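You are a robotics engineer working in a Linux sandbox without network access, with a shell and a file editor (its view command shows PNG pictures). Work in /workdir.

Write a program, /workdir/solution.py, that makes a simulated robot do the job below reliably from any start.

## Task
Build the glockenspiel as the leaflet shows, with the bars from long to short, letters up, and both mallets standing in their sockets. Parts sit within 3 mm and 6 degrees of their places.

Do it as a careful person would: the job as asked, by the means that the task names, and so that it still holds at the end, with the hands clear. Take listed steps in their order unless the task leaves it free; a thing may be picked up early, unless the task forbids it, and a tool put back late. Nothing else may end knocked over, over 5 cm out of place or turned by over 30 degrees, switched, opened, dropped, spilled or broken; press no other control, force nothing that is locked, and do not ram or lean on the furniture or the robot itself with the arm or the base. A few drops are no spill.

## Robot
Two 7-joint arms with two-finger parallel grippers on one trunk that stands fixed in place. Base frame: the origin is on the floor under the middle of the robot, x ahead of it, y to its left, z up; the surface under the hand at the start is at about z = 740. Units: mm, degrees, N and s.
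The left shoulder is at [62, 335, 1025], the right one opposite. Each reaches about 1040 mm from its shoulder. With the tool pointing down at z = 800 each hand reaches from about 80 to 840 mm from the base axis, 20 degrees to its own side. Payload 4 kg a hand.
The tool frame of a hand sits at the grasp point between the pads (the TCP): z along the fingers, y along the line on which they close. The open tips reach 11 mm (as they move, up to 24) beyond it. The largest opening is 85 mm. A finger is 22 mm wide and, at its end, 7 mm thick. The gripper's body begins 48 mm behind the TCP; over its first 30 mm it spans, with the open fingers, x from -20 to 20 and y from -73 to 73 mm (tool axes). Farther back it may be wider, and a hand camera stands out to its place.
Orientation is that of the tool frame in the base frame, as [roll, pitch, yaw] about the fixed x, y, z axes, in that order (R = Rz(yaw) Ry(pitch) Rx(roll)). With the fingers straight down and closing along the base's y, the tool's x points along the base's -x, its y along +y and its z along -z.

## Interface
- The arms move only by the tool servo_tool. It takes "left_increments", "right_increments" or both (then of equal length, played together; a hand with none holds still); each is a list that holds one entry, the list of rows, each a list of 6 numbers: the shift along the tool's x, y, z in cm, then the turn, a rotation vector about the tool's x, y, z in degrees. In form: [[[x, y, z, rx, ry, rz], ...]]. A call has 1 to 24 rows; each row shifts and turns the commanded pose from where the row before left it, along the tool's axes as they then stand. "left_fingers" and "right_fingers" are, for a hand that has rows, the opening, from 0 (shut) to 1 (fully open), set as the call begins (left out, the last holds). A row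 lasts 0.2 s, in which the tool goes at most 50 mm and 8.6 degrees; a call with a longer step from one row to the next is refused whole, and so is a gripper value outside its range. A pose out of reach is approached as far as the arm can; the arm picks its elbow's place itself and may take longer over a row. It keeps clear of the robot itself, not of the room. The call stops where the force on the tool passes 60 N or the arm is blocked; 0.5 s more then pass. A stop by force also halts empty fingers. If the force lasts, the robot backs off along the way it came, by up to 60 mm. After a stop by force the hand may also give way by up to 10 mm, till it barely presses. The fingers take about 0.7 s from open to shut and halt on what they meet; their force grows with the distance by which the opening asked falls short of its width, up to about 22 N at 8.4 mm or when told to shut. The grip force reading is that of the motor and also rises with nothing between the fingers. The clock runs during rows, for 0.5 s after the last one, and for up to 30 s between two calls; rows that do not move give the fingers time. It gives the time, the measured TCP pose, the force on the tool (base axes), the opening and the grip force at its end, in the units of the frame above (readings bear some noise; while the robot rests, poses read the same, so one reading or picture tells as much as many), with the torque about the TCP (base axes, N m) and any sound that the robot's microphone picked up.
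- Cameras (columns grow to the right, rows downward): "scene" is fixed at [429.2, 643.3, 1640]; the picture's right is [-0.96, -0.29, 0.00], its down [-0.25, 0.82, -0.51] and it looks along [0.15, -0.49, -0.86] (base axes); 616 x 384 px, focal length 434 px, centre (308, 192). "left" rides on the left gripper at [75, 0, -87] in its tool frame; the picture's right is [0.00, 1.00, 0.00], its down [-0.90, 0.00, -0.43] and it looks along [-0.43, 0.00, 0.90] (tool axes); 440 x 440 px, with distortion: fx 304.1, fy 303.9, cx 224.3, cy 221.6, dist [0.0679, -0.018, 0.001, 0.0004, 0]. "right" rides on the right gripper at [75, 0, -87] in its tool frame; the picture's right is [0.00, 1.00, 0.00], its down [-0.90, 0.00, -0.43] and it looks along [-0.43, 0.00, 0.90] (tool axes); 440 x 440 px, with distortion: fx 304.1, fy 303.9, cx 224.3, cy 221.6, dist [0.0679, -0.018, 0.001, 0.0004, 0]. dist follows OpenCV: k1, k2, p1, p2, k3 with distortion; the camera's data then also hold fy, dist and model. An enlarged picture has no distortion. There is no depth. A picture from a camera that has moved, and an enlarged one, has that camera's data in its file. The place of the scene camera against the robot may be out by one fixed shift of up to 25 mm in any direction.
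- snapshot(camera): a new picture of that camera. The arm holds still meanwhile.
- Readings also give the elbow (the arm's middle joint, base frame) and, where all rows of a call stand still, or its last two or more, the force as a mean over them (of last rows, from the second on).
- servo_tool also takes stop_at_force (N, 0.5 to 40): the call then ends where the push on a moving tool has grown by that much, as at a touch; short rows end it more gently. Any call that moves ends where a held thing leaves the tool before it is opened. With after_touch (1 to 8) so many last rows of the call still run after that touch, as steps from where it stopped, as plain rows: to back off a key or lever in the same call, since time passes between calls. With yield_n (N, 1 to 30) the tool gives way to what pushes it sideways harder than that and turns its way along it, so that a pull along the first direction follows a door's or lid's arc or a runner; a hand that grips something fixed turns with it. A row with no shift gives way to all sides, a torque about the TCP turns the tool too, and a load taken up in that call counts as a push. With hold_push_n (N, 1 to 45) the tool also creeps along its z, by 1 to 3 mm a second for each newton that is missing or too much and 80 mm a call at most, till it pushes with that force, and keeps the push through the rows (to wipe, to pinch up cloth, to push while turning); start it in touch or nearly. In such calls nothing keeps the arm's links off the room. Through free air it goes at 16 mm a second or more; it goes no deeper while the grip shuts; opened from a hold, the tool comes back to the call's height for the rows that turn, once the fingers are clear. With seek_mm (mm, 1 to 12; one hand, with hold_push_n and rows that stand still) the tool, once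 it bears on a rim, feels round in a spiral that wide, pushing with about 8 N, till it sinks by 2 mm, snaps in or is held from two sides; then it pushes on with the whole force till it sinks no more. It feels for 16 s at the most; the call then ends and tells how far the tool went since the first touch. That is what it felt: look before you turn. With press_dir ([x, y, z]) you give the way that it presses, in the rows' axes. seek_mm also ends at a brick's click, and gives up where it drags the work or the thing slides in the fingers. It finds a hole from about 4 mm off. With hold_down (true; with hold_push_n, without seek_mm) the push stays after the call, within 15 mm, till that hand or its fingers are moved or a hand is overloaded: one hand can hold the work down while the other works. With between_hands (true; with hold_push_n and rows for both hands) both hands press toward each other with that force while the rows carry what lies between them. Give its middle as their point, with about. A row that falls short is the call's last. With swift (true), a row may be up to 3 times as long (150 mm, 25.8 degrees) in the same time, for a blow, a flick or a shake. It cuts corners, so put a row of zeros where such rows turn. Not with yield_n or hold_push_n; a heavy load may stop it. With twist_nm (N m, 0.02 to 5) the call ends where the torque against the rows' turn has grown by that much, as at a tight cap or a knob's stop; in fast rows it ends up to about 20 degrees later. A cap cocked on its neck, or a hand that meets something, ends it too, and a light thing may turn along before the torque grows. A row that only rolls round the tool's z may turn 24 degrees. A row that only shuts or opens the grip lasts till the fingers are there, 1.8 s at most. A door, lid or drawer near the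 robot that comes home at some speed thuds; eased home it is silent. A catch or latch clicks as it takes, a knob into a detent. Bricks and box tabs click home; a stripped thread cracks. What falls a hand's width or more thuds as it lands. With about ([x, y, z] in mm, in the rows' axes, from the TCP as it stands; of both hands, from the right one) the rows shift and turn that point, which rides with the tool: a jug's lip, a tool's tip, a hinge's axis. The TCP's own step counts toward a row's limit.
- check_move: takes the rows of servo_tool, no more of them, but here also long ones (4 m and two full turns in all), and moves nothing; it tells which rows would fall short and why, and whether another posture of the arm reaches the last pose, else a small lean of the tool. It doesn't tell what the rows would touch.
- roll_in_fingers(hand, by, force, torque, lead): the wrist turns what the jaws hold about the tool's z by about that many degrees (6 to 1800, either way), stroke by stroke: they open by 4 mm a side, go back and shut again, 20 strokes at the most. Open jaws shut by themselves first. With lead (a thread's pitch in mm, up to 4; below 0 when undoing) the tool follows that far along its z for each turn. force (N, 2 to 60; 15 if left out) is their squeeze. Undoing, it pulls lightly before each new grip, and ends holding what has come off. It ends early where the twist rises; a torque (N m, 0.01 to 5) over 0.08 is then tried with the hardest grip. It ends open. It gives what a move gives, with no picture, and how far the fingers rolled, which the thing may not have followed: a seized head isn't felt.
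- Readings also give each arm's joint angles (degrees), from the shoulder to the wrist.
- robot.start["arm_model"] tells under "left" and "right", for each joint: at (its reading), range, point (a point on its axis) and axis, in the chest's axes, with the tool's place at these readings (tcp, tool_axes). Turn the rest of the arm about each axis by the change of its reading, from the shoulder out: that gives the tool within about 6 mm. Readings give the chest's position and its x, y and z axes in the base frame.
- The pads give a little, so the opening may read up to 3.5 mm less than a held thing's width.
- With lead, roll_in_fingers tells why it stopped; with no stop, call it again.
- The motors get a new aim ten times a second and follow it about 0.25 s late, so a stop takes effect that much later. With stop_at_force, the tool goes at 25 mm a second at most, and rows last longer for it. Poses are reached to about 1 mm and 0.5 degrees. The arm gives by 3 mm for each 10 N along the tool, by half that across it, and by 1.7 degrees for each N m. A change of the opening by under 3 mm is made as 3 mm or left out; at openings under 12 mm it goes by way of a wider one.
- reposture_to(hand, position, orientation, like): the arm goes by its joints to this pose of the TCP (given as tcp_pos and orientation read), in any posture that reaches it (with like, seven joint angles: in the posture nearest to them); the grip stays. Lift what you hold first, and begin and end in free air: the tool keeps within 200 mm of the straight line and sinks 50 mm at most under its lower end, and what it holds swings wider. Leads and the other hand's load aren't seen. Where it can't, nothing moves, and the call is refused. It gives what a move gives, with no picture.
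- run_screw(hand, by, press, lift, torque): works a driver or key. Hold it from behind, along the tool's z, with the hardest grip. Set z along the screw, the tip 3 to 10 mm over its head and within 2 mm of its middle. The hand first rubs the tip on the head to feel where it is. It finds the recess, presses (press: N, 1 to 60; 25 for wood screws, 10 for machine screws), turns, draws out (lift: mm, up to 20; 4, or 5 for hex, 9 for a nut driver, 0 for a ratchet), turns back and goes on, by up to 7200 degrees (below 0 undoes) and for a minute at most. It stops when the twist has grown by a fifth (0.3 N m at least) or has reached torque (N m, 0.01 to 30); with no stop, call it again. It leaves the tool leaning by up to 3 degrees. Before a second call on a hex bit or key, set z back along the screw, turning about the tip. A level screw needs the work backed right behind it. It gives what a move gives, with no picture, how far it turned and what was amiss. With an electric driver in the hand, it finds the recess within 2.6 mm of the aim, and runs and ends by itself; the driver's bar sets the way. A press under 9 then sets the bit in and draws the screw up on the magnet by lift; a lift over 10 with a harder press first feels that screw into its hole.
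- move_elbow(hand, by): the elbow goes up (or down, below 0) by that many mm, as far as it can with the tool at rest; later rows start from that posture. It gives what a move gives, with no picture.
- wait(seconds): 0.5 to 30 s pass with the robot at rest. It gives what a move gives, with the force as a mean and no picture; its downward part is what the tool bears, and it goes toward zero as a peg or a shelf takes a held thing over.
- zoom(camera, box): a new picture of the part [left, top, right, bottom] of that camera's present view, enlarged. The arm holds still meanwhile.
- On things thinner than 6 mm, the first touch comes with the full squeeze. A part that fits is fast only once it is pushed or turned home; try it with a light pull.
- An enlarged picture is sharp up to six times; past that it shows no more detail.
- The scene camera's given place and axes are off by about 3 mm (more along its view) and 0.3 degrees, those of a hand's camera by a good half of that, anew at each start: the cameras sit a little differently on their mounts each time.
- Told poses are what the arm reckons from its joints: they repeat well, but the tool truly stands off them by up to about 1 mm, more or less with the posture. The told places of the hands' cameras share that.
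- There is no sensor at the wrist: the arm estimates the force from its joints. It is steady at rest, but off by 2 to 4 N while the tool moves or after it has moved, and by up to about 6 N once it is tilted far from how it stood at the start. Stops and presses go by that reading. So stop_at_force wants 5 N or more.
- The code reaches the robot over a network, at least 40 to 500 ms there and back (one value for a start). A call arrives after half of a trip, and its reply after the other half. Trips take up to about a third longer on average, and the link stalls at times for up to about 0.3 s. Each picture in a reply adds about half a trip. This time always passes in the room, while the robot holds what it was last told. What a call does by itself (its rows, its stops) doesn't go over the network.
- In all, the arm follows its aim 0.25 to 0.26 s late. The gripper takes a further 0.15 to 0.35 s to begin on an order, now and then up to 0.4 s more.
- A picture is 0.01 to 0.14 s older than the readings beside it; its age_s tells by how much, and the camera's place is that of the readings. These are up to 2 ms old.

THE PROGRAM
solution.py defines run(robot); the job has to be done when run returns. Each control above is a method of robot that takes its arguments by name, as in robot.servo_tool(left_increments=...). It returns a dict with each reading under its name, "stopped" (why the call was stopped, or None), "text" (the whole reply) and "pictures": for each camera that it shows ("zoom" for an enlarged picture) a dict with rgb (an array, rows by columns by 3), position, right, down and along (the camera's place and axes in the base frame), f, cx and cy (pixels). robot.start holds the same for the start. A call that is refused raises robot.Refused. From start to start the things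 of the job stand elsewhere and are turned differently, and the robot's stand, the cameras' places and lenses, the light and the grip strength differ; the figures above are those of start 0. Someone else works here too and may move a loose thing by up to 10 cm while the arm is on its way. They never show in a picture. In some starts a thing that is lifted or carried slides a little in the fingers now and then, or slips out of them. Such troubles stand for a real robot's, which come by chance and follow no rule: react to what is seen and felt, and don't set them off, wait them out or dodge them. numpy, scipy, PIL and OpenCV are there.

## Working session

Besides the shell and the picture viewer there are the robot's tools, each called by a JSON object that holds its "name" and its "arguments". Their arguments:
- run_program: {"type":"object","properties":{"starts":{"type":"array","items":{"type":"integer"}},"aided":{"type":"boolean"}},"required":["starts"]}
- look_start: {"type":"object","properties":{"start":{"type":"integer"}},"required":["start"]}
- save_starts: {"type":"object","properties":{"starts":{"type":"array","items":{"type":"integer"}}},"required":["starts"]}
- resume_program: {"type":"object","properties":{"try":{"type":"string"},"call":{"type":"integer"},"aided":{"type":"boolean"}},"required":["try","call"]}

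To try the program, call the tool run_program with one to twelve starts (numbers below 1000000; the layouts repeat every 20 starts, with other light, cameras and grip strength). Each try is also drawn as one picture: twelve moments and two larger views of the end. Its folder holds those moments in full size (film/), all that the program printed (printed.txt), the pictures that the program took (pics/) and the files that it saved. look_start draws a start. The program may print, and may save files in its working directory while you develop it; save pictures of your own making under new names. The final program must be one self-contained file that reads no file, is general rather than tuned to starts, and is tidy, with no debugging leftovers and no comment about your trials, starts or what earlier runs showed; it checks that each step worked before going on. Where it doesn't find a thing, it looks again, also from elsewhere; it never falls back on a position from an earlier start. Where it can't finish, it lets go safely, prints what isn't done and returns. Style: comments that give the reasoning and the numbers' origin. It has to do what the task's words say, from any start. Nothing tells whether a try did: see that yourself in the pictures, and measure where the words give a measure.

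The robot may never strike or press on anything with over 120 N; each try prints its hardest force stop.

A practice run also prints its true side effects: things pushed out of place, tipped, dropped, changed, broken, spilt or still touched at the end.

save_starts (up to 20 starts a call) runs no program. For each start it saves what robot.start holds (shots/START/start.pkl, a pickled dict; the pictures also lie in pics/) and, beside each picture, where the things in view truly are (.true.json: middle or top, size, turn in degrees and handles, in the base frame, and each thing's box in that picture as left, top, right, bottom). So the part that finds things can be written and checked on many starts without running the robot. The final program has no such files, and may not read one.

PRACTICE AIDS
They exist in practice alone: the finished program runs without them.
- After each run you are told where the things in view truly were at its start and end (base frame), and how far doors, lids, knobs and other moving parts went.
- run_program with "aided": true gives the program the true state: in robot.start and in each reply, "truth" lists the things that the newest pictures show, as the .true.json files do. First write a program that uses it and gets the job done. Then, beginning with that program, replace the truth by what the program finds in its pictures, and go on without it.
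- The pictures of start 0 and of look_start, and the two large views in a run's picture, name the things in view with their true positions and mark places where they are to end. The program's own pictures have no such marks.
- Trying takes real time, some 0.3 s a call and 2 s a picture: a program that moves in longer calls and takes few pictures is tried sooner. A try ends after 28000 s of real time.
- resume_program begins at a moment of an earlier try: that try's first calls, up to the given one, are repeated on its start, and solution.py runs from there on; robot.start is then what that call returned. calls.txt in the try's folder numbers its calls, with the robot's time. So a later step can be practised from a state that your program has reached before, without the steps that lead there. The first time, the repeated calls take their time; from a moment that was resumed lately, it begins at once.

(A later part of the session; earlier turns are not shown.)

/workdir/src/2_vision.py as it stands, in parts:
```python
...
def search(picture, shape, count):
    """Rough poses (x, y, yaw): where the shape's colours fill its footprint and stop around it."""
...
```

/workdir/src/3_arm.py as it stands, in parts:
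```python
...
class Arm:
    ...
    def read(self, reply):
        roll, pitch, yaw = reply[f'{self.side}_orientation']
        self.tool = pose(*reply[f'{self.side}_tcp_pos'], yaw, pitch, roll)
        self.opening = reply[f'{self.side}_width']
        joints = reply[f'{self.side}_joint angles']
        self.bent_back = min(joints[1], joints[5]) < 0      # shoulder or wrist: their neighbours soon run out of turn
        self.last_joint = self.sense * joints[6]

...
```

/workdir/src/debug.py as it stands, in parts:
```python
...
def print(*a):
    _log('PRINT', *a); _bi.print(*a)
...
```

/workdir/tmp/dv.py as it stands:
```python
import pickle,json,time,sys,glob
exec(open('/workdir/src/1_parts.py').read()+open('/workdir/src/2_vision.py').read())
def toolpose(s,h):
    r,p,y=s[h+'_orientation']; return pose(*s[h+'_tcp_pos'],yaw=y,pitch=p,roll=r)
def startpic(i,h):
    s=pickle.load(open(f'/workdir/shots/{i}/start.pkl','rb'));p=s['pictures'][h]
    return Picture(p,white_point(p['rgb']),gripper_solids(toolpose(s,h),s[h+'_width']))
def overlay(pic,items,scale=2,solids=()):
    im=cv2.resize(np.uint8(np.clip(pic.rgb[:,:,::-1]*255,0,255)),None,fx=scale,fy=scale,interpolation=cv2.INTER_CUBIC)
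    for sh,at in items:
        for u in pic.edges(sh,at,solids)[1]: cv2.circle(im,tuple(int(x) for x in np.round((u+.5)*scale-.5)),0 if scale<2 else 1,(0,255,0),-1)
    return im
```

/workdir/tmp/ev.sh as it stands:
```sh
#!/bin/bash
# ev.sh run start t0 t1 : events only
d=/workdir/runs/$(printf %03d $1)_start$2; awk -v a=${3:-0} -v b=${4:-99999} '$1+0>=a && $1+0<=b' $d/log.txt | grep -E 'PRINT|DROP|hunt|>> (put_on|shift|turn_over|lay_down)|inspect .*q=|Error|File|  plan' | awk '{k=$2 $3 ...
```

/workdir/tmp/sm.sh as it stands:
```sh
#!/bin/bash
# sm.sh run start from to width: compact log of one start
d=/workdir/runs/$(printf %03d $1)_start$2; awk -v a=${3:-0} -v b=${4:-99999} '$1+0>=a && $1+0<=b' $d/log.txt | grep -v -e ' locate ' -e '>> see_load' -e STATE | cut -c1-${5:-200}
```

View /workdir/runs/019_start9/film.png

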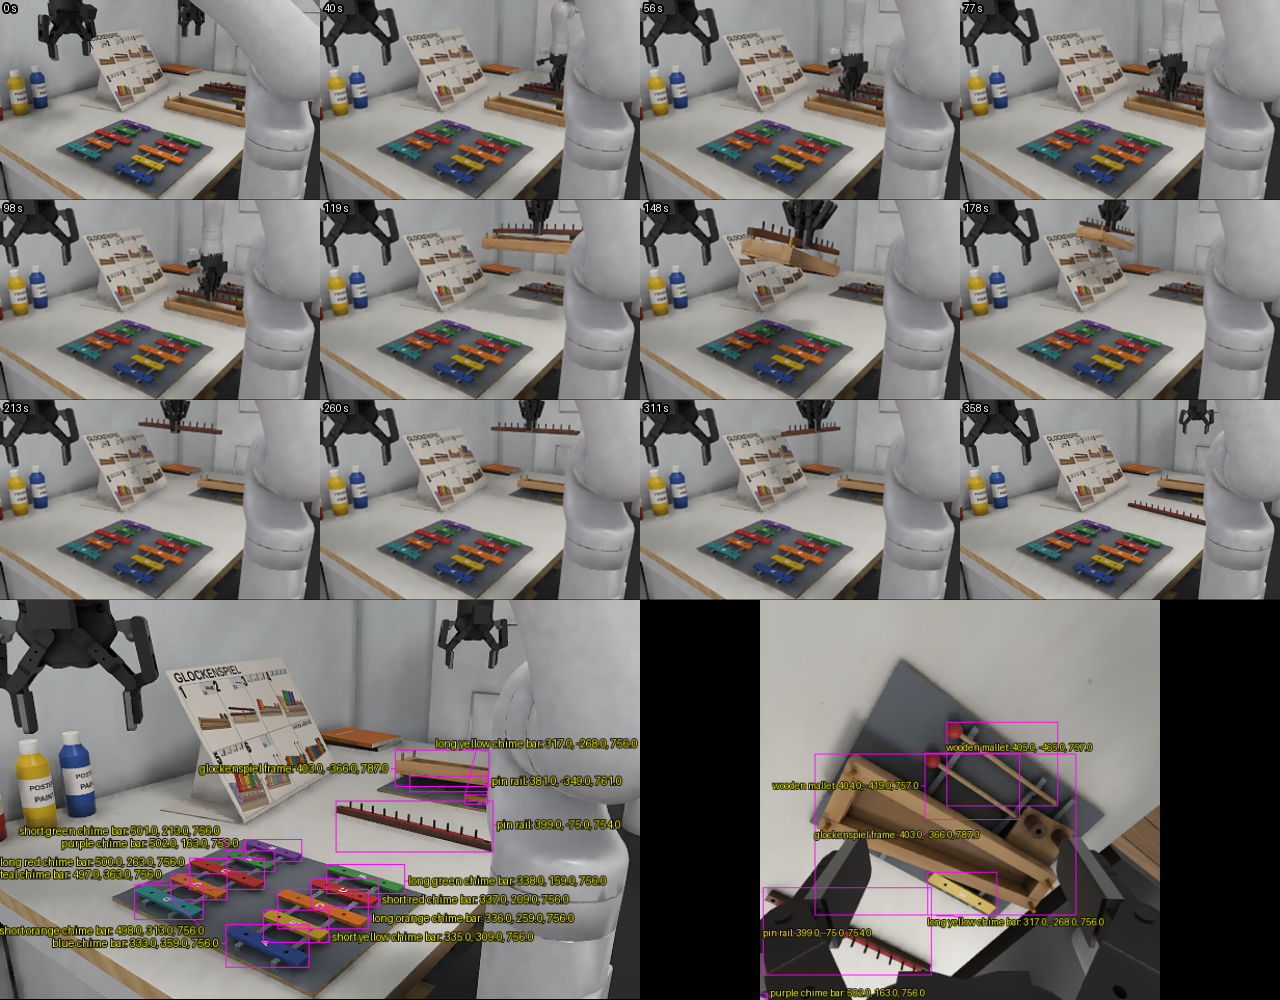

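```bash
cd /workdir && for d in runs/01[2-9]_start*; do [ -f $d/log.txt ] || continue; echo -n "$(basename $d): "; python3 - $d/log.txt <<'EOF'
import sys,re
L=open(sys.argv[1]).read().split('\n');side=None;first={};fr={};cur=None;fails=[];n=0
for l in L:
    w=l.split()
    if len(w)>3 and w[1]=='look': side=w[3]
    if '>> put_on' in l: cur=' '.join(w[3:])
    if ' inspect ' in l and ' fit ' in l and side not in first and 'moved' in l:
        first[side]=float(re.search(r'moved \[(\S+) (\S+) (\S+)',l).group(3))
    if ' see_frame ' in l and side not in fr and 'q=' in l:
        fr[side]=round(float(re.search(r'\] moved',l) and re.search(r'q=\S+ \[\S+ \S+ (\S+)\|',l).group(1))-740,1)
    if '<< thread' in l:
        n+=1
        if 'False' in l: fails.append(cur.replace(' mm','').replace(' bar',''))
print('first',first,'frame',fr,'threads',n,'fails',fails)
EOF
done
```

```text
012_start0: first {} frame {'right': 0.2, 'left': -0.8} threads 0 fails []
012_start2: first {} frame {'right': 0.8, 'left': -0.8} threads 0 fails []
012_start3: first {} frame {'right': 0.9} threads 0 fails []
012_start5: first {} frame {'right': 0.7, 'left': -0.6} threads 0 fails []
012_start6: first {} frame {'right': 0.3, 'left': -1.7} threads 0 fails []
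012_start8: first {} frame {'right': 0.5, 'left': -1.4} threads 0 fails []
013_start12: first {'right': -0.66, 'left': 0.73} frame {'right': 1.2, 'left': -0.9} threads 0 fails []
013_start14: first {'right': -0.11, 'left': -0.93} frame {'right': 0.9, 'left': -2.3} threads 0 fails []
013_start3: first {'right': 0.31, 'left': 0.06} frame {'right': 0.5, 'left': -0.7} threads 0 fails []
014_start12: first {'right': -1.71} frame {'right': -1.9} threads 0 fails []
015_start0: first {'right': 0.77, 'left': 2.01} frame {'right': 0.6, 'left': -0.9} threads 15 fails []
015_start14: first {'right': -0.15, 'left': 4.22} frame {'right': 0.9} threads 1 fails []
015_start19: first {'right': -0.36, 'left': 0.12} frame {'right': 0.2, 'left': -0.9} threads 18 fails ['pin rail', 'mallet']
015_start4: first {'right': 0.42, 'left': 0.61} frame {'right': 0.7, 'left': -1.2} threads 9 fails []
016_start1: first {'right': -0.99} frame {} threads 0 fails []
016_start14: first {'right': -0.23, 'left': -2.19} frame {} threads 0 fails []
017_start1: first {'right': -0.8} frame {} threads 0 fails []
017_start14: first {'right': -0.26, 'left': -2.15} frame {} threads 0 fails []
018_start1: first {'right': -0.82} frame {'right': 0.9} threads 1 fails []
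018_start14: first {'right': 1.46, 'left': -2.32} frame {'right': 0.8, 'left': 0.0} threads 3 fails []
019_start10: first {'right': -2.79, 'left': 2.11} frame {'right': 0.9, 'left': -0.6} threads 15 fails []
019_start11: first {'right': 0.7, 'left': -1.95} frame {'right': 0.6, 'left': -0.5} threads 16 fails ['pin rail']
019_start13: first {'right': -0.9, 'left': -1.59} frame {'right': 1.2, 'left': -0.3} threads 15 fails ['pin rail']
019_start15: first {'right': 0.25, 'left': -0.41} frame {'right': 0.2, 'left': -1.0} threads 15 fails []
019_start16: first {'right': -1.57, 'left': -3.02} frame {'right': 1.0, 'left': -1.3} threads 15 fails []
019_start17: first {'left': -1.34, 'right': -2.25} frame {'left': 0.0, 'right': 0.8} threads 15 fails []
019_start7: first {'right': -1.01, 'left': -4.38} frame {'right': 0.6, 'left': -4.9} threads 18 fails ['90 orange', '80 green', '80 green', '80 green', '80 green']
019_start9: first {'right': -4.65} frame {'right': -2.8} threads 3 fails ['pin rail', 'pin rail', 'pin rail']
```

```bash
cd /workdir && grep -n "put_on 80" runs/019_start7/log.txt; t=$(grep "put_on 80" runs/019_start7/log.txt | awk '{print $1}'); tmp/sm.sh 19 7 $t $((t+75)) 200 | cut -c1-190 | head -95
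```

```text
694:  401 >> put_on 80 mm green bar 
  401 servo 275 move l 1 [553.8 -145.4 846.1|180.0 -0.6 54.1] lag [0.10 -0.07 -0.39 -0.00 -0.07 0.07] w 59.5 F [0.5, 0.5, 1.3] q [45, 63, 3, 37, -2, 79, -97] ey 67  
  401 look 62 left [553.8 -145.4 846.1|180.0 -0.6 54.1] 59.5
  401 >> shows_seated  85 mm yellow bar 
  401   fit 62 see_frame frame q=0.88 [491.6 -63.8 734.7|0.0 0.0 -35.6] moved [0.17 -0.69 0.00 0.00 -0.00 0.34]
  401   fit 62 shows_seated 85 mm yellow bar q=0.91 [571.4 -120.4 779.7|0.1 -0.3 53.9] moved [0.51 0.15 0.64 0.12 -0.34 -0.43]
  401 << shows_seated True
  401 << seated True
  401 << put_on True
  401 >> put_on 80 mm green bar 
  401 >> find  
  401 >> plan 80 mm green bar   
  401    plan left [0.0 0.0 19.6|180.0 0.0 0.0]
  401 >> inspect left 80 mm green bar  
  405 servo 277 move l 11 [593.6 221.2 839.0|180.0 -0.1 0.1] lag [-0.59 -0.24 -0.45 0.00 0.10 -0.02] w 33.5 F [1.4, 0.7, 0.1] q [5, 43, -10, 82, 9, 54, -18] ey 309  
  405 look 63 left [593.6 221.2 839.0|180.0 -0.1 0.1] 33.5
  405   fit 63 inspect 80 mm green bar q=0.98 [595.2 215.5 749.3|0.0 -0.0 -1.9] moved [-2.42 0.12 -4.71 0.00 -0.00 -0.47]
  405 >> pick left 80 mm green bar  
  405 >> seize left 80 mm green bar  
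  406 servo 279 move l 1 [595.9 215.4 801.6|-179.9 -0.1 -2.2] lag [0.74 0.09 -0.76 0.10 0.10 0.31] w 33.5 F [1.9, 1.4, 1.6] q [6, 47, -10, 82, 10, 50, -17] ey 302  
  408 servo 280 follow l 6 [595.4 215.7 778.3|-179.9 0.0 -2.1] lag [0.23 -0.19 0.54 0.10 0.00 0.21] w 33.5 F [1.4, 0.0, -1.9] q [6, 49, -10, 83, 10, 47, -17] ey 301  
  410 servo 281 follow l 7 [595.4 215.3 768.7|180.0 0.0 -2.1] lag [0.25 0.21 0.14 -0.00 -0.00 0.21] w 33.5 F [0.2, -0.8, -1.1] q [6, 50, -9, 83, 10, 46, -17] ey 298  
  411 servo 282 grip l 1 [595.5 215.6 769.9|180.0 -0.1 -1.7] lag [0.34 -0.09 -1.06 0.00 0.10 -0.19] w 19.5 F [-0.6, -0.3, 0.3] q [6, 50, -9, 83, 10, 46, -18] ey 300  
  412 servo 283 move l 2 [595.2 215.6 813.8|180.0 0.0 -1.7] lag [0.04 -0.08 0.04 0.00 -0.00 -0.19] w 19.5 F [2.0, 0.7, -2.3] q [6, 46, -10, 82, 9, 52, -17] ey 303  
  412 look 64 left [595.2 215.6 813.8|180.0 0.0 -1.7] 19.5
  412   fit 64 see_load 80 mm green bar q=0.85 [595.1 215.3 793.6|0.0 0.4 -1.5] moved [-0.45 -0.32 -0.57 0.00 0.32 0.21]
  412    held [-0.1 0.3 20.2|-180.0 -0.4 -0.2] mount [0.00 0.56 0.00]
  412 >> insert left 80 mm green bar  
  416 servo 285 move l 15 [572.0 -158.9 837.5|172.9 -0.4 54.2] lag [-0.34 0.86 -0.28 -0.10 -0.04 -0.00] w 19.5 F [1.0, 1.2, 0.7] q [45, 60, 4, 44, -3, 67, -96] ey 70  
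  416 look 65 left [572.0 -158.9 837.5|172.9 -0.4 54.2] 19.5
  416   fit 65 see_load 80 mm green bar q=0.89 [574.0 -159.2 817.7|-7.1 -0.2 54.3] moved [0.14 -0.10 0.34 0.00 -0.20 -0.05]
  416    held [0.8 -0.7 19.9|-180.0 -0.2 -0.2] mount [0.00 0.24 0.00]
  416   fit 65 see_frame frame q=0.85 [491.6 -63.9 735.1|0.0 0.0 -35.6] moved [0.05 -0.05 -4.90 0.00 0.00 -0.36]
  416   fit 65 exact_seat pin rail q=0.87 [508.5 -40.4 765.6|0.0 0.0 -38.8] moved [0.03 -0.03 -0.00 0.00 0.00 0.01]
  416   fit 65 exact_seat pin rail q=0.74 [474.7 -87.4 765.6|0.0 0.0 -32.4] moved [-0.04 0.03 -0.00 0.00 0.00 0.01]
  416 >> thread left  
  417 servo 287 move l 2 [589.4 -134.5 823.0|173.0 -0.5 54.2] lag [0.44 -0.20 0.86 0.00 0.27 -0.03] w 19.5 F [0.9, -0.4, -0.1] q [43, 61, 4, 47, -3, 65, -94] ey 81  
  418 servo 288 follow l 1 [589.1 -134.8 820.5|173.0 -0.5 54.1] lag [0.02 -0.21 0.35 0.00 0.26 0.07] w 19.5 F [1.5, 0.1, 0.5] q [43, 61, 4, 47, -3, 64, -94] ey 81  
  419 servo 289 follow l 1 [589.1 -134.8 818.2|173.0 -0.5 54.1] lag [0.08 -0.33 0.64 0.00 0.25 0.09] w 19.5 F [2.2, 0.5, -0.4] q [43, 61, 4, 47, -3, 64, -94] ey 81  
  419 servo 290 follow l 1 [589.1 -135.0 816.1|173.0 -0.5 54.1] lag [-0.02 -0.30 0.74 0.00 0.25 0.10] w 19.5 F [2.0, -0.1, 0.0] q [43, 61, 4, 47, -3, 64, -94] ey 80  
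  421 servo 291 follow l 6 [589.4 -135.3 812.1|173.0 -0.4 54.1] lag [-0.08 0.48 -2.18 0.00 0.15 0.09] w 19.5 F [2.4, 0.5, 4.8] q [43, 61, 4, 47, -3, 63, -94] ey 80  
  422 servo 292 follow l 1 [589.4 -135.3 812.1|173.0 -0.4 54.1] lag [-0.08 0.47 -2.13 0.00 0.15 0.09] w 19.5 F [2.5, 0.4, 4.8] q [43, 61, 4, 47, -3, 63, -94] ey 78  
  422 look 66 left [589.4 -135.3 812.1|173.0 -0.4 54.1] 19.5
  422   fit 66 see_load 80 mm green bar q=0.87 [591.3 -135.6 792.1|-7.0 -0.5 54.3] moved [-0.04 0.08 -0.20 0.00 -0.38 0.05]
  422    held [0.8 -0.7 20.1|-180.0 0.2 -0.2] mount [0.00 0.24 0.00]
  422 << thread False
  423 servo 294 move l 2 [589.1 -134.7 854.9|173.1 -0.5 54.2] lag [0.22 -0.39 -0.01 0.10 0.26 0.01] w 19.5 F [0.5, 1.2, 0.3] q [43, 59, 4, 44, -3, 69, -94] ey 85  
  423 << insert False
  423 >> insert left 80 mm green bar  
  425 servo 295 move l 3 [571.9 -159.5 837.9|173.0 0.0 54.1] lag [-0.21 0.34 -0.37 0.00 0.12 0.06] w 19.5 F [2.2, -0.6, 0.1] q [45, 60, 4, 44, -3, 67, -96] ey 70  
  425 look 67 left [571.9 -159.5 837.9|173.0 0.0 54.1] 19.5
  425   fit 67 see_load 80 mm green bar q=0.92 [573.9 -160.1 817.8|-7.0 0.2 54.3] moved [-0.04 -0.25 -0.15 0.00 0.33 -0.02]
  425    held [0.7 -0.5 20.2|-180.0 -0.2 -0.2] mount [0.00 0.24 0.00]
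  425   fit 67 see_frame frame q=0.87 [491.6 -64.0 734.8|0.0 0.0 -35.6] moved [0.02 -0.10 -5.18 0.00 0.00 -0.37]
  425   fit 67 exact_seat pin rail q=0.85 [508.4 -40.5 765.3|0.0 0.0 -38.8] moved [0.01 -0.02 -0.00 0.00 0.00 0.01]
  425   fit 67 exact_seat pin rail q=0.83 [474.7 -87.5 765.3|0.0 0.0 -32.4] moved [-0.03 0.02 0.00 0.00 -0.00 0.00]
  425 >> thread left  
  426 servo 297 move l 2 [589.0 -134.8 823.9|173.0 0.0 54.2] lag [-0.03 -0.05 0.02 0.00 -0.18 -0.08] w 19.5 F [0.9, -1.3, 1.2] q [43, 60, 4, 47, -3, 65, -93] ey 82  
  427 servo 298 follow l 1 [589.0 -134.9 820.2|173.1 0.0 54.1] lag [-0.11 -0.08 0.73 0.10 -0.20 0.02] w 19.5 F [1.6, -1.5, 1.4] q [43, 61, 4, 47, -3, 64, -93] ey 81  
  428 servo 299 follow l 1 [588.9 -134.9 817.9|173.1 0.0 54.1] lag [-0.26 -0.21 1.01 0.10 -0.20 0.04] w 19.5 F [0.3, -1.0, -0.1] q [43, 61, 4, 47, -3, 64, -93] ey 81  
  429 servo 300 follow l 1 [588.8 -135.1 816.3|173.1 0.0 54.2] lag [-0.59 -0.18 0.61 0.10 -0.19 -0.04] w 19.5 F [0.2, -0.5, -0.3] q [43, 61, 4, 47, -3, 64, -93] ey 81  
  433 servo 301 follow l 18 [589.4 -134.7 811.6|173.1 0.0 54.1] lag [0.09 0.35 -1.64 0.10 -0.20 0.06] w 19.5 F [0.8, 0.0, 3.8] q [43, 61, 4, 47, -3, 63, -93] ey 81  
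  434 servo 302 follow l 1 [589.4 -134.7 811.6|173.1 0.0 54.1] lag [0.09 0.39 -1.91 0.10 -0.20 0.06] w 19.5 F [0.9, 0.2, 3.8] q [43, 61, 4, 47, -3, 63, -93] ey 81  
  434 look 68 left [589.4 -134.7 811.6|173.1 0.0 54.1] 19.5
  434   fit 68 see_load 80 mm green bar q=0.92 [591.2 -135.3 791.7|-6.9 0.0 54.3] moved [-0.23 0.13 0.20 0.00 -0.18 0.04]
  434    held [0.5 -0.6 20.0|-180.0 0.0 -0.2] mount [0.00 0.24 0.00]
  434 << thread False
  435 servo 304 move l 2 [588.9 -134.5 853.9|173.1 0.0 54.2] lag [-0.05 -0.46 0.70 0.10 -0.19 -0.04] w 19.5 F [1.0, 1.3, 1.5] q [43, 59, 4, 45, -3, 68, -93] ey 86  
  435 << insert False
  435 >> insert left 80 mm green bar  
  436 servo 305 move l 3 [572.0 -159.8 837.1|173.0 0.0 54.1] lag [-0.52 0.64 0.13 0.01 -0.02 0.04] w 19.5 F [2.5, 0.9, 0.4] q [45, 61, 5, 44, -4, 67, -96] ey 69  
  436 look 69 left [572.0 -159.8 837.1|173.0 0.0 54.1] 19.5
  436   fit 69 see_load 80 mm green bar q=0.91 [573.9 -160.1 816.8|-7.0 0.4 54.3] moved [-0.38 0.17 -0.34 -0.00 0.37 -0.02]
  436    held [0.9 -0.8 20.3|-180.0 -0.4 -0.2] mount [0.00 0.24 0.00]
  436   fit 69 see_frame frame q=0.87 [491.4 -63.8 735.0|0.0 0.0 -35.6] moved [0.50 -0.64 -5.03 0.00 0.00 0.06]
  436   fit 69 exact_seat pin rail q=0.87 [508.3 -40.2 765.5|0.0 0.0 -38.8] moved [0.02 -0.03 -0.00 0.00 0.00 0.01]
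  436   fit 69 exact_seat pin rail q=0.81 [474.6 -87.3 765.5|0.0 0.0 -32.3] moved [-0.02 0.04 -0.00 -0.00 0.00 0.01]
  436 >> thread left  
  438 servo 307 move l 2 [589.5 -134.3 823.7|173.2 -0.2 54.2] lag [0.64 -0.07 0.55 0.21 -0.18 -0.00] w 19.5 F [1.8, 1.3, -0.1] q [43, 61, 5, 46, -4, 65, -93] ey 81  
  438 servo 308 follow l 1 [589.6 -134.7 820.8|173.2 -0.2 54.2] lag [0.37 0.25 0.49 0.21 -0.18 -0.00] w 19.5 F [1.4, 1.1, 0.9] q [43, 61, 5, 47, -4, 65, -93] ey 81  
  439 servo 309 follow l 1 [589.3 -134.6 819.2|173.2 -0.2 54.2] lag [0.44 0.12 0.07 0.21 -0.18 0.01] w 19.5 F [0.7, 1.3, 0.6] q [43, 61, 5, 47, -4, 64, -93] ey 81  
  440 servo 310 follow l 1 [588.9 -135.6 816.4|173.2 -0.2 54.2] lag [-0.51 0.25 0.89 0.21 -0.18 0.02] w 19.5 F [0.6, 1.2, 0.0] q [43, 61, 5, 47, -4, 64, -93] ey 79  
  441 servo 311 follow l 1 [589.7 -134.3 816.6|173.1 -0.2 54.2] lag [0.60 0.26 0.69 0.11 -0.18 0.03] w 19.5 F [0.6, 1.9, -0.3] q [43, 61, 5, 47, -4, 64, -93] ey 79  
  442 servo 312 follow l 1 [589.6 -134.5 816.5|173.2 -0.2 54.2] lag [0.73 0.34 0.80 0.21 -0.18 0.04] w 19.5 F [0.5, 1.7, -0.5] q [43, 61, 5, 47, -4, 64, -93] ey 79  
  446 servo 313 follow l 18 [589.1 -134.9 811.8|173.2 -0.1 54.1] lag [0.13 0.45 -1.50 0.21 -0.29 0.12] w 19.5 F [1.7, 2.7, 3.0] q [43, 61, 5, 47, -4, 64, -93] ey 79  
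  447 servo 314 follow l 1 [589.1 -134.9 811.8|173.2 -0.1 54.1] lag [0.13 0.50 -1.91 0.21 -0.29 0.12] w 19.5 F [1.5, 2.7, 2.9] q [43, 61, 5, 47, -4, 64, -93] ey 79  
  447 look 70 left [589.1 -134.9 811.8|173.2 -0.1 54.1] 19.5
  447   fit 70 see_load 80 mm green bar q=0.92 [591.1 -135.3 791.9|-6.8 -0.1 54.3] moved [-0.09 0.28 0.38 0.00 -0.35 -0.01]
  447    held [0.8 -0.5 20.0|-180.0 -0.0 -0.2] mount [0.00 0.24 0.00]
  447 << thread False
  448 servo 316 move l 2 [588.9 -133.8 854.6|173.2 -0.2 54.2] lag [0.89 -0.57 0.18 0.21 -0.18 0.04] w 19.5 F [0.3, -0.5, -1.0] q [43, 59, 5, 45, -4, 69, -93] ey 86  
  448 << insert False
  448 >> insert left 80 mm green bar  
  449 servo 317 move l 3 [571.6 -159.4 836.8|173.1 -0.2 54.1] lag [-0.38 0.35 0.49 0.11 0.15 0.16] w 19.5 F [0.6, 0.6, -1.0] q [46, 61, 5, 44, -4, 67, -96] ey 68  
  449 look 71 left [571.6 -159.4 836.8|173.1 -0.2 54.1] 19.5
  449   fit 71 see_load 80 mm green bar q=0.88 [573.6 -160.1 816.4|-6.9 0.1 54.3] moved [-0.23 0.01 -0.56 0.00 0.26 0.04]
```

```bash
cd /workdir && tmp/sm.sh 19 7 449 640 200 | grep -v -e 'follow l 1 ' -e exact_seat | sed 's/ lag \[[^]]*\]//; s/ q \[.*ey -\?[0-9]*//; s/ moved.*//' | cut -c1-170 | head -80
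```

```text
  449 servo 317 move l 3 [571.6 -159.4 836.8|173.1 -0.2 54.1] w 19.5 F [0.6, 0.6, -1.0]  
  449 look 71 left [571.6 -159.4 836.8|173.1 -0.2 54.1] 19.5
  449   fit 71 see_load 80 mm green bar q=0.88 [573.6 -160.1 816.4|-6.9 0.1 54.3]
  449    held [0.6 -0.5 20.5|-180.0 -0.3 -0.2] mount [0.00 0.24 0.00]
  449   fit 71 see_frame frame q=0.88 [491.5 -64.1 734.8|0.0 0.0 -35.6]
  449 >> thread left  
  451 servo 319 move l 2 [589.8 -133.9 824.1|172.9 -0.3 54.3] w 19.5 F [1.1, 2.5, -0.4]  
  457 servo 323 follow l 18 [589.1 -135.0 811.8|173.0 -0.3 54.3] w 19.5 F [1.3, 1.2, 2.8]  
  458 look 72 left [589.1 -135.0 811.8|173.0 -0.3 54.3] 19.5
  458   fit 72 see_load 80 mm green bar q=0.90 [591.0 -135.7 791.6|-7.0 -0.2 54.4]
  458    held [0.5 -0.5 20.2|-180.0 -0.1 -0.1] mount [0.00 0.24 0.00]
  458 << thread False
  459 servo 326 move l 2 [589.3 -133.8 854.4|172.9 -0.4 54.3] w 19.5 F [0.3, -0.3, 0.5]  
  459 << insert False
  459 PRINT the 80 mm green bar does not go on
  459 >> lay_down left 
  463 servo 327 move l 15 [593.5 221.2 805.2|-179.9 0.0 0.2] w 19.5 F [0.6, 0.2, 0.0]  
  464 servo 328 follow l 6 [593.5 220.4 781.5|-179.9 0.1 0.2] w 19.5 F [1.4, -0.2, -0.3]  
  467 servo 329 follow l 8 [593.6 220.7 772.2|-179.9 0.0 -0.3] w 19.5 F [0.5, 1.3, 1.1]  
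  468 servo 330 grip l 1 [593.6 220.7 772.2|-179.9 0.0 -0.3] w 29.6 F [0.7, 1.6, 1.6]  
  468 servo 331 move l 1 [593.9 221.4 797.1|-179.9 0.0 -0.3] w 29.6 F [1.4, 0.5, 2.5]  
  468 >> survey  
  472 servo 332 move l 11 [490.2 -63.9 1044.8|179.9 0.0 0.0] w 84.8 F [1.4, 1.7, 2.3]  
  472 look 73 left [490.2 -63.9 1044.8|179.9 0.0 0.0] 84.8
  472 >> find  
  472 >> survey   
  476 servo 334 move l 9 [593.9 221.4 1044.8|179.8 0.0 -0.1] w 84.8 F [1.0, 1.0, 0.3]  
  476 look 74 left [593.9 221.4 1044.8|179.8 0.0 -0.1] 84.8
  477 servo 336 move l 5 [593.1 120.3 1044.9|179.9 0.0 -0.1] w 84.8 F [1.4, -0.9, 1.9]  
  477 look 75 left [593.1 120.3 1044.9|179.9 0.0 -0.1] 84.8
  477   hunt [74, 75] 80 mm green bar 0.45 [460.3 -23.7 777.5|2.2 7.2 54.3] 1.00 [593.9 222.5 747.0|0.0 0.0 -0.1] 0.45 [462.7 -19.9 774.5|0.0 0.0 52.5]
  477 >> plan 80 mm green bar   
  477    plan left [0.0 0.0 19.6|180.0 0.0 0.0]
  477 >> inspect left 80 mm green bar  
  483 servo 338 move l 7 [593.5 222.2 837.9|179.8 0.0 -0.1] w 34.1 F [0.7, -0.1, 0.9]  
  483 look 76 left [593.5 222.2 837.9|179.8 0.0 -0.1] 34.1
  483   fit 76 inspect 80 mm green bar q=1.00 [593.3 221.0 748.9|0.0 -0.0 -0.1]
  483 >> pick left 80 mm green bar  
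  483 >> seize left 80 mm green bar  
  484 servo 340 move l 1 [593.3 221.5 800.0|179.8 0.0 -0.1] w 34.1 F [1.4, 1.1, -1.7]  
  486 servo 341 follow l 6 [593.5 221.3 777.6|179.8 0.0 -0.1] w 34.1 F [0.8, 1.8, -1.8]  
  488 servo 342 follow l 7 [594.1 220.7 768.7|179.8 0.0 -0.1] w 34.1 F [0.6, -0.2, 1.7]  
  489 servo 343 grip l 1 [594.4 221.1 769.7|-180.0 -0.1 0.0] w 19.5 F [2.0, 0.8, 3.2]  
  490 servo 344 move l 2 [593.5 221.5 813.8|180.0 0.0 -0.1] w 19.5 F [1.8, 0.9, -0.6]  
  490 look 77 left [593.5 221.5 813.8|180.0 0.0 -0.1] 19.5
  490   fit 77 see_load 80 mm green bar q=0.77 [592.8 221.6 793.5|0.0 0.3 0.1]
  490    held [-0.7 -0.1 20.3|-180.0 -0.3 -0.2] mount [0.00 0.24 0.00]
  490 >> insert left 80 mm green bar  
  494 servo 346 move l 15 [572.3 -158.3 836.8|173.0 -0.5 54.1] w 19.5 F [0.3, 0.0, 2.0]  
  494 look 78 left [572.3 -158.3 836.8|173.0 -0.5 54.1] 19.5
  494   fit 78 see_load 80 mm green bar q=0.90 [574.0 -159.5 816.5|-7.0 -0.2 54.3]
  494    held [-0.2 -0.4 20.4|-180.0 -0.2 -0.2] mount [0.00 0.34 0.00]
  494   fit 78 see_frame frame q=0.85 [491.5 -64.1 734.9|0.0 0.0 -35.5]
  494 >> thread left  
  495 servo 348 move l 2 [589.8 -133.9 824.0|173.0 -0.5 54.1] w 19.5 F [0.1, 0.9, 0.3]  
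  500 servo 352 follow l 6 [589.7 -134.2 811.8|173.1 -0.5 54.6] w 19.5 F [1.2, 1.3, 3.1]  
  500 look 79 left [590.0 -134.4 808.2|173.0 -0.5 54.6] 19.5
  500   fit 79 see_load 80 mm green bar q=0.90 [591.8 -135.2 787.8|-7.0 -0.7 54.7]
  500    held [0.2 -0.6 20.4|-180.0 0.2 -0.1] mount [0.00 0.34 0.00]
  500 << thread True
  500 << insert True
  500 >> seated left 80 mm green bar 
  502 servo 355 grip l 1 [590.9 -134.5 808.6|172.8 -0.5 54.5] w 29.6 F [4.2, -1.9, -0.7]  
  503 servo 356 move l 1 [587.6 -133.3 831.0|172.8 -0.5 54.6] w 29.1 F [3.7, -1.4, -4.0]  
  504 servo 357 move l 1 [571.9 -158.6 848.0|173.1 -0.3 54.5] w 60.3 F [1.1, 2.3, -1.5]  
  504 look 80 left [571.9 -158.6 848.0|173.1 -0.3 54.5] 60.3
  504 >> shows_seated  80 mm green bar 
  504   fit 80 see_frame frame q=0.24 [502.1 -61.8 734.9|0.0 0.0 -38.0]
  504 << shows_seated False
  505 servo 359 move l 1 [588.0 -170.3 880.0|173.1 -0.3 54.5] w 60.3 F [0.5, 0.8, 1.7]  
  505 look 81 left [588.0 -170.3 880.0|173.1 -0.3 54.5] 60.3
  505 >> shows_seated  80 mm green bar 
  505   fit 81 see_frame frame q=0.19 [499.3 -64.0 734.9|0.0 0.0 -36.3]
  505 << shows_seated False
  505 >> find  
  505 >> survey   
  509 servo 361 move l 10 [491.4 -63.7 1046.3|-180.0 0.1 0.0] w 85.3 F [1.7, 0.3, -0.3]  
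  509 look 82 left [491.4 -63.7 1046.3|-180.0 0.1 0.0] 85.3
  509 >> survey   
  514 servo 363 move l 14 [492.0 -64.8 1045.4|-179.9 0.1 90.0] w 85.3 F [0.6, -0.1, 0.3]  
```

```bash
cd /workdir && t=$(grep "put_on mallet" runs/019_start13/log.txt | tail -1 | awk '{print $1}'); grep -n "put_on mallet" runs/019_start13/log.txt; tmp/sm.sh 19 13 $t $((t+150)) 200 | sed 's/ lag \[[^]]*\]//; s/ q \[.*ey -\?[0-9]*//; s/ moved.*//' | cut -c1-190 | head -70
```

```text
849:  649 >> put_on mallet 
905:  708 >> put_on mallet 
  708 servo 377 move r 3 [406.0 -268.6 924.1|-179.5 -45.2 88.8] w 60.0 F [2.0, 1.3, -3.3]  
  708 look 91 right [406.0 -268.6 924.1|-179.5 -45.2 88.8] 60.0
  708 >> shows_seated  mallet 
  708   fit 91 see_frame frame q=0.73 [354.4 -48.4 740.3|0.0 0.0 -120.7]
  708   fit 91 shows_seated mallet q=0.91 [378.1 -160.2 848.7|153.0 -88.3 86.3]
  708 << shows_seated True
  708 << seated True
  708 << put_on True
  708 >> put_on mallet 
  708 >> find  
  708 >> shift mallet  
  708 >> plan mallet   
  708    plan None None
  708 >> free_spots mallet
  708 >> survey  
  738 servo 379 move r 22 [313.3 0.3 1044.8|179.9 0.0 0.3] w 85.2 F [1.9, -1.0, -0.3]  
  738 look 92 right [313.3 0.3 1044.8|179.9 0.0 0.3] 85.2
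  738 >> survey  
  741 servo 381 move r 5 [433.5 -0.5 1045.9|179.9 0.0 -0.1] w 85.2 F [2.6, -0.2, -0.7]  
  741 look 93 right [433.5 -0.5 1045.9|179.9 0.0 -0.1] 85.2
  741    plan spots 16 [475.0 -90.0 746.9|0.0 -2.2 60.0]
  741 >> plan mallet   
  741    plan right [0.0 0.0 14.6|180.0 0.0 0.0]
  741 >> inspect right mallet  
  746 servo 383 move r 16 [397.5 -429.4 860.5|179.9 -0.1 -0.1] w 19.9 F [2.7, -1.0, -0.1]  
  746 look 94 right [397.5 -429.4 860.5|179.9 -0.1 -0.1] 19.9
  746   fit 94 inspect mallet q=0.99 [395.5 -427.2 753.2|-0.1 -2.4 0.1]
  746 >> pick right mallet  
  746 >> seize right mallet  
  748 servo 385 move r 2 [392.6 -426.3 799.3|180.0 -2.4 0.2] w 19.9 F [2.0, 2.2, 0.2]  
  750 servo 386 follow r 6 [394.1 -426.1 777.1|180.0 -2.4 0.2] w 19.9 F [2.5, 1.0, 1.7]  
  752 servo 387 follow r 7 [394.3 -426.4 770.6|180.0 -2.4 0.2] w 19.9 F [3.5, 0.6, 3.6] stopped in row 7 (right hand)
  753 servo 388 move r 1 [394.1 -426.5 771.6|179.9 -2.4 0.2] w 19.9 F [3.8, 0.5, 2.3]  
  755 servo 389 grip r 1 [394.2 -426.4 771.6|179.9 -2.4 0.2] w 5.5 F [3.8, 0.5, 2.3]  
  756 servo 390 move r 2 [393.8 -426.5 817.2|179.9 -2.5 0.2] w 5.5 F [2.5, 0.7, 0.6]  
  756 >> lay_down right 
  761 servo 391 move r 20 [474.1 -91.2 797.2|-179.8 -2.2 60.1] w 5.5 F [2.9, 1.0, -0.6]  
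  763 servo 392 follow r 6 [475.0 -91.4 773.1|-179.8 -2.2 60.0] w 5.5 F [1.7, 0.2, 0.6]  
  766 servo 393 follow r 8 [475.4 -90.9 764.8|-179.8 -2.2 60.0] w 5.5 F [1.5, 2.0, 4.0]  
  767 servo 394 grip r 1 [474.9 -90.4 764.8|-179.8 -2.1 60.0] w 16.1 F [0.2, 1.8, 5.2]  
  769 servo 395 move r 2 [474.0 -92.0 819.4|-179.8 -2.2 60.0] w 16.1 F [3.0, -0.1, -0.7]  
  769 >> find  
  769 >> survey   
  773 servo 396 move r 10 [474.5 -89.6 1045.3|180.0 -0.2 0.1] w 84.8 F [3.9, 0.4, -0.9]  
  773 look 95 right [474.5 -89.6 1045.3|180.0 -0.2 0.1] 84.8
  775 servo 398 move r 5 [474.6 -190.2 1044.9|180.0 -0.2 0.0] w 84.8 F [0.8, 1.2, -0.7]  
  775 look 96 right [474.6 -190.2 1044.9|180.0 -0.2 0.0] 84.8
  775   hunt [95, 96] mallet 0.43 [476.5 -90.3 743.6|0.0 0.0 60.0]
  775 >> survey   
  787 servo 400 move r 14 [475.9 -90.8 1045.1|180.0 0.0 90.1] w 84.8 F [1.6, -1.0, 0.6]  
  787 look 97 right [475.9 -90.8 1045.1|180.0 0.0 90.1] 84.8
  789 servo 402 move r 5 [575.5 -90.8 1045.2|180.0 0.0 90.1] w 84.8 F [1.0, 0.2, 0.5]  
  789 look 98 right [575.5 -90.8 1045.2|180.0 0.0 90.1] 84.8
  789   hunt [97, 98] mallet 0.60 [474.1 -90.4 744.3|0.0 0.0 59.7]
  789 >> plan mallet   
  789    plan right [5.9 0.0 16.9|180.0 25.0 0.0]
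  789 >> inspect right mallet  
  800 servo 404 move r 7 [479.7 -81.6 863.8|179.8 -0.1 59.5] w 20.4 F [4.3, 1.9, -0.2]  
  800 look 99 right [479.7 -81.6 863.8|179.8 -0.1 59.5] 20.4
  800   fit 99 inspect mallet q=0.98 [475.1 -91.8 740.0|-0.0 -2.2 59.8]
  800 >> pick right mallet  
  800 >> seize right mallet  
  802 servo 406 move r 3 [477.4 -88.5 788.9|179.8 22.8 59.8] w 20.4 F [1.7, 2.2, 1.1]  
  804 servo 407 follow r 6 [477.3 -88.1 766.9|179.8 22.8 59.8] w 20.4 F [5.2, 0.0, 3.5]  
  805 servo 408 follow r 7 [477.7 -87.8 766.8|179.8 22.7 59.8] w 20.4 F [4.4, 0.1, 3.3] stopped in row 4 (right hand): th
  805 PRINT something is in the way of the fingers at the mallet
  807 servo 409 grip r 1 [477.7 -87.8 766.8|179.8 22.7 59.8] w 30.4 F [4.6, 0.2, 2.7]  
  807 >> survey  
  810 servo 410 move r 14 [354.7 -48.1 1045.4|179.8 0.0 -0.2] w 85.2 F [1.6, 0.6, -1.1]  
  810 look 100 right [354.7 -48.1 1045.4|179.8 0.0 -0.2] 85.2
```

```bash
cd /workdir && tmp/sm.sh 19 13 649 670 200 | sed 's/ lag \[[^]]*\]//; s/ q \[.*ey -\?[0-9]*//' | cut -c1-170 | sed -n 8,24p;  tmp/ev.sh 19 13 810 960 200 | head -24; tmp/ev.sh 19 13 330 500 200 | head -30; python3 tmp/ov.py 19/13 1.4 2 95 99
```

```text
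  649 << put_on True
  649 >> put_on mallet 
  649 >> find  
  649 >> plan mallet   
  649    plan right [5.9 0.0 16.9|180.0 25.0 0.0]
  649 >> inspect right mallet  
  649 >> park left
  670 servo 355 move l 17 [471.2 459.5 999.7|179.9 0.0 50.3] w 60.0 F [-1.1, -1.3, 0.2]  
 817 hunt [101, 102] mallet 0.45 [476.9 -90.1 744.2|0.0 0.0 60.1]
 831 hunt [103, 104] mallet 0.58 [474.3 -90.5 745.9|0.0 0.0 59.7]
 831 >> shift mallet 
 831 plan None None
 844 plan spots 0 []
 844 plan None None
 844 PRINT the mallet cannot be
 855 hunt [108, 109] mallet 0.45 [476.8 -90.1 744.0|0.0 0.0 60.1]
 870 hunt [110, 111] mallet 0.60 [474.0 -90.7 743.8|0.0 0.0 59.7]
 870 >> shift mallet 
 870 plan None None
 883 plan spots 0 []
 883 plan None None
 883 PRINT the mallet cannot be
 894 hunt [115, 116] mallet 0.48 [476.9 -90.3 744.2|0.0 0.0 60.2]
 907 hunt [117, 118] mallet 0.61 [474.3 -90.3 744.6|0.0 0.0 59.7]
 907 >> shift mallet 
 907 plan None None
 921 plan spots 0 []
 921 plan None None
 921 PRINT the mallet cannot be
 931 hunt [122, 123] mallet 0.47 [477.1 -90.6 744.2|0.0 0.0 60.1]
 945 hunt [124, 125] mallet 0.58 [474.0 -90.5 743.7|0.0 0.0 59.7]
 945 >> shift mallet 
 332 >> lay_down right 
 346 hunt [37, 38] 115 mm green bar
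 355 hunt [39, 40] 115 mm green bar 1.00 [317.6 162.1 751.8|0.0 0.0 2.6] 1.00 [317.6 162.0 750.0|0.0 0.0 3.1] 1.00 [317.6 162.1 751.6|0.0 0.0 2.7]
 355 plan right [0.0 0.0 19.6|180.0 0.0 0.0]
 362 fit 41 inspect 115 mm green bar q=0.95 [319.9 161.3 754.0|-0.0 -0.0 2.5]
 387 >> put_on 110 mm teal bar 
 387 plan left [0.0 0.0 19.6|180.0 0.0 0.0]
 398 fit 46 inspect 110 mm teal bar q=1.00 [472.4 369.4 753.8|0.0 -0.0 3.5]
 424 >> put_on 105 mm blue bar 
 424 plan left [2.4 0.0 21.1|180.0 10.0 0.0]
 429 fit 51 inspect 105 mm blue bar q=1.00 [308.8 359.4 753.7|-0.0 -0.0 3.5]
 439 PRINT the 105 mm blue bar slipped out of the fingers
 458 hunt [54, 55] 105 mm blue bar 1.00 [308.4 357.5 753.0|0.0 0.0 1.2] 1.00 [308.3 357.6 752.7|0.0 0.0 1.2]
 458 plan left [2.4 0.0 21.1|180.0 10.0 0.0]
 469 fit 56 inspect 105 mm blue bar q=0.98 [309.9 355.2 753.7|-0.0 -0.0 1.5]
 494 >> put_on 100 mm purple bar 
 494 plan left [0.0 0.0 19.6|180.0 0.0 0.0]
 498 fit 61 inspect 100 mm purple bar q=1.00 [484.0 169.4 754.6|-0.0 -0.0 3.5]
```

View /workdir/tmp/a.png

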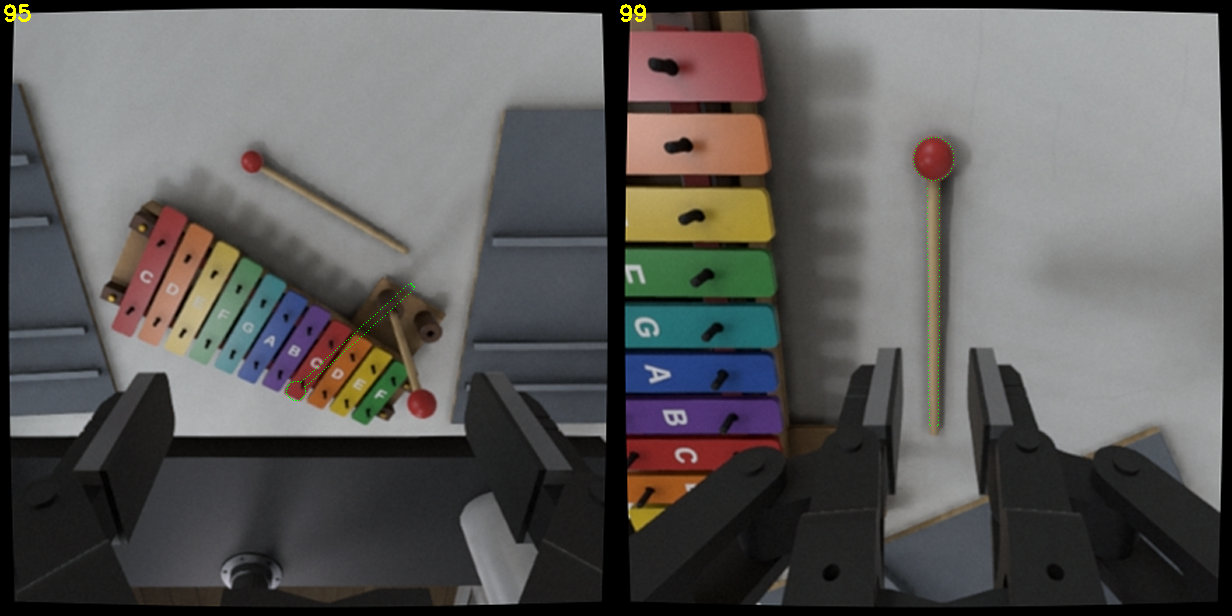

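```bash
cd /workdir && F='s/ lag \[[^]]*\]//; s/ q \[.*ey -\?[0-9]*//; s/ moved.*//'; tmp/sm.sh 19 13 300 336 220 | sed "$F" | cut -c1-150 | grep -v follow | tail -22; echo ----; for s in 13 15 17; do grep -B4 "slipped" runs/019_start$s/log.txt | grep -e servo -e PRINT -e '>>' | sed "$F" | cut -c1-150; done; echo ---; t=$(grep "slipped" runs/019_start17/log.txt | tail -1 | awk '{print $1}'); tmp/ev.sh 19 17 $t 800 200 | head -20; grep -B22 "does not sit" runs/019_start17/log.txt | sed "$F" | cut -c1-150
```

```text
  305 >> survey   
  310 servo 138 move l 7 [479.2 0.2 1046.1|-179.8 -0.2 0.0] w 85.2 F [-1.0, -1.4, 0.7]  
  310 look 34 left [479.2 0.2 1046.1|-179.8 -0.2 0.0] 85.2
  312 servo 140 move l 5 [479.4 -99.9 1045.2|-179.7 -0.2 0.0] w 85.2 F [-0.9, -0.1, 2.6]  
  312 look 35 left [479.4 -99.9 1045.2|-179.7 -0.2 0.0] 85.2
  312   hunt [34, 35] 115 mm green bar 0.79 [320.9 160.7 752.7|7.3 -1.1 2.5] 0.78 [320.8 160.7 752.5|7.1 -1.1 2.5] 0.79 [320.8 160.8 752.4|0.0 0.0 2.6
  312 >> shift 115 mm green bar  
  312 >> plan 115 mm green bar   
  312    plan right [0.0 0.0 19.6|180.0 0.0 0.0]
  312 >> inspect right 115 mm green bar  
  312 >> park left
  319 servo 142 move l 15 [469.1 460.5 1000.3|-179.8 -0.1 61.7] w 85.2 F [-1.7, -3.7, 1.8]  
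  324 servo 143 move r 17 [319.4 160.5 836.1|179.8 -1.1 2.6] w 34.0 F [1.6, 0.8, 1.5]  
  324 look 36 right [319.4 160.5 836.1|179.8 -1.1 2.6] 34.0
  324   fit 36 inspect 115 mm green bar q=0.98 [319.8 160.3 754.4|5.6 -0.6 3.3]
  324 >> pick right 115 mm green bar  
  324 >> seize right 115 mm green bar  
  325 servo 145 move r 1 [320.0 160.0 805.2|180.0 -0.6 3.3] w 34.0 F [1.6, 0.3, 0.2]  
  331 servo 148 grip r 1 [319.2 159.8 773.4|180.0 -0.5 3.4] w 19.9 F [2.7, 0.7, 1.2]  
  332 servo 149 move r 2 [318.8 159.6 819.1|180.0 -0.5 3.4] w 19.9 F [1.7, -0.9, -2.1]  
  332 >> lay_down right 
  334 servo 150 move r 5 [319.8 160.5 805.2|179.9 -0.1 2.6] w 19.9 F [2.2, -1.0, 0.3]  
----
  437 >> insert left 105 mm blue bar  
  439 servo 216 move l 16 [314.0 296.4 855.1|-179.8 9.8 -1.8] w 0.0 F [-1.9, -2.8, 1.1] stopped in row 5 (left hand): the held thing left the tool; th
  439 PRINT the 105 mm blue bar slipped out of the fingers
  403 servo 227 follow l 6 [650.9 364.1 783.3|180.0 -0.1 -1.2] w 33.6 F [-0.3, 0.2, 1.5]  
  405 servo 228 follow l 7 [651.6 364.2 774.1|180.0 -0.2 -1.2] w 33.6 F [0.1, 0.6, 1.0]  
  406 servo 229 grip l 1 [651.3 364.3 774.1|180.0 -0.1 -1.2] w 20.0 F [0.0, -0.4, 0.6]  
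  408 servo 230 move l 2 [651.1 364.9 818.6|180.0 -0.1 -1.2] w 0.0 F [-0.8, 0.0, 0.6] stopped in row 2 (left hand): the held thing left the tool; the 
  408 PRINT the 90 mm orange bar slipped out of the fingers
  472 >> insert left 85 mm yellow bar  
  475 servo 269 move l 15 [481.8 203.8 854.6|-179.9 0.1 -46.0] w 0.0 F [0.4, 0.1, 0.9] stopped in row 9 (left hand): the held thing left the tool; the
  475 PRINT the 85 mm yellow bar slipped out of the fingers
  530 >> insert right mallet  
  532 servo 353 move r 21 [481.8 -252.0 940.3|179.7 11.7 2.3] w 0.0 F [-0.4, -0.7, 0.1] stopped in row 8 (right hand): the held thing left the tool; t
  532 PRINT the mallet slipped out of the fingers
---
 532 PRINT the mallet slipped out of the fingers
 543 hunt [90, 91] mallet 0.81 [481.1 -308.1 755.7|0.0 0.0 -6.9]
 543 plan right [5.9 0.0 16.9|180.0 25.0 0.0]
 551 fit 92 inspect mallet q=0.98 [481.1 -308.2 755.5|0.0 -0.0 -6.9]
 588 PRINT the mallet does not sit right
 597 hunt [101, 102] mallet
 608 hunt [103, 104] mallet
 620 hunt [105, 106] mallet
 634 hunt [107, 108] mallet
 644 hunt [109, 110] mallet
 654 hunt [111, 112] mallet
 665 hunt [113, 114] mallet
 678 hunt [115, 116] mallet
 689 hunt [117, 118] mallet
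 697 hunt [119, 120] mallet
 709 hunt [121, 122] mallet
 718 hunt [123, 124] mallet
 732 hunt [125, 126] mallet
 745 hunt [127, 128] mallet
 758 hunt [129, 130] mallet
  582 servo 384 move r 1 [503.8 177.8 877.0|179.5 -65.2 -13.2] w 16.1 F [-0.3, 1.7, -2.8]  
  584 servo 385 move r 3 [458.7 158.1 917.7|180.0 -45.1 -13.7] w 60.5 F [0.6, 2.2, -1.3]  
  584 look 97 right [458.7 158.1 917.7|180.0 -45.1 -13.7] 60.5
  584 >> shows_seated  mallet 
  584   fit 97 see_frame frame q=0.76 [486.3 82.4 740.6|0.0 -0.0 1.2]
  584   fit 97 shows_seated mallet q=0.93 [568.6 164.1 845.9|-94.4 -88.6 95.8]
  584 << shows_seated False
  585 servo 387 move r 1 [454.4 138.6 948.2|-179.8 -45.0 -13.7] w 60.5 F [0.6, 2.4, -1.2]  
  585 look 98 right [454.4 138.6 948.2|-179.8 -45.0 -13.7] 60.5
  585 >> shows_seated  mallet 
  585   fit 98 see_frame frame q=0.88 [487.5 81.9 740.6|0.0 -0.0 1.1]
  585   fit 98 shows_seated mallet q=0.08 [571.3 160.9 847.9|64.7 -87.9 -63.6]
  585 << shows_seated False
  585 >> find  
  585 >> survey   
  588 servo 389 move r 10 [486.7 82.2 1045.9|-179.9 0.0 -0.2] w 85.1 F [0.1, 0.2, -0.4]  
  588 look 99 right [486.7 82.2 1045.9|-179.9 0.0 -0.2] 85.1
  588 >> shows_seated  mallet 
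  588   fit 99 see_frame frame q=0.90 [486.3 81.9 739.9|0.0 -0.0 1.0]
  588   fit 99 shows_seated mallet q=0.12 [567.7 164.9 846.4|-146.4 -88.5 147.4]
  588 << shows_seated False
  588 << seated False
  588 PRINT the mallet does not sit right
```

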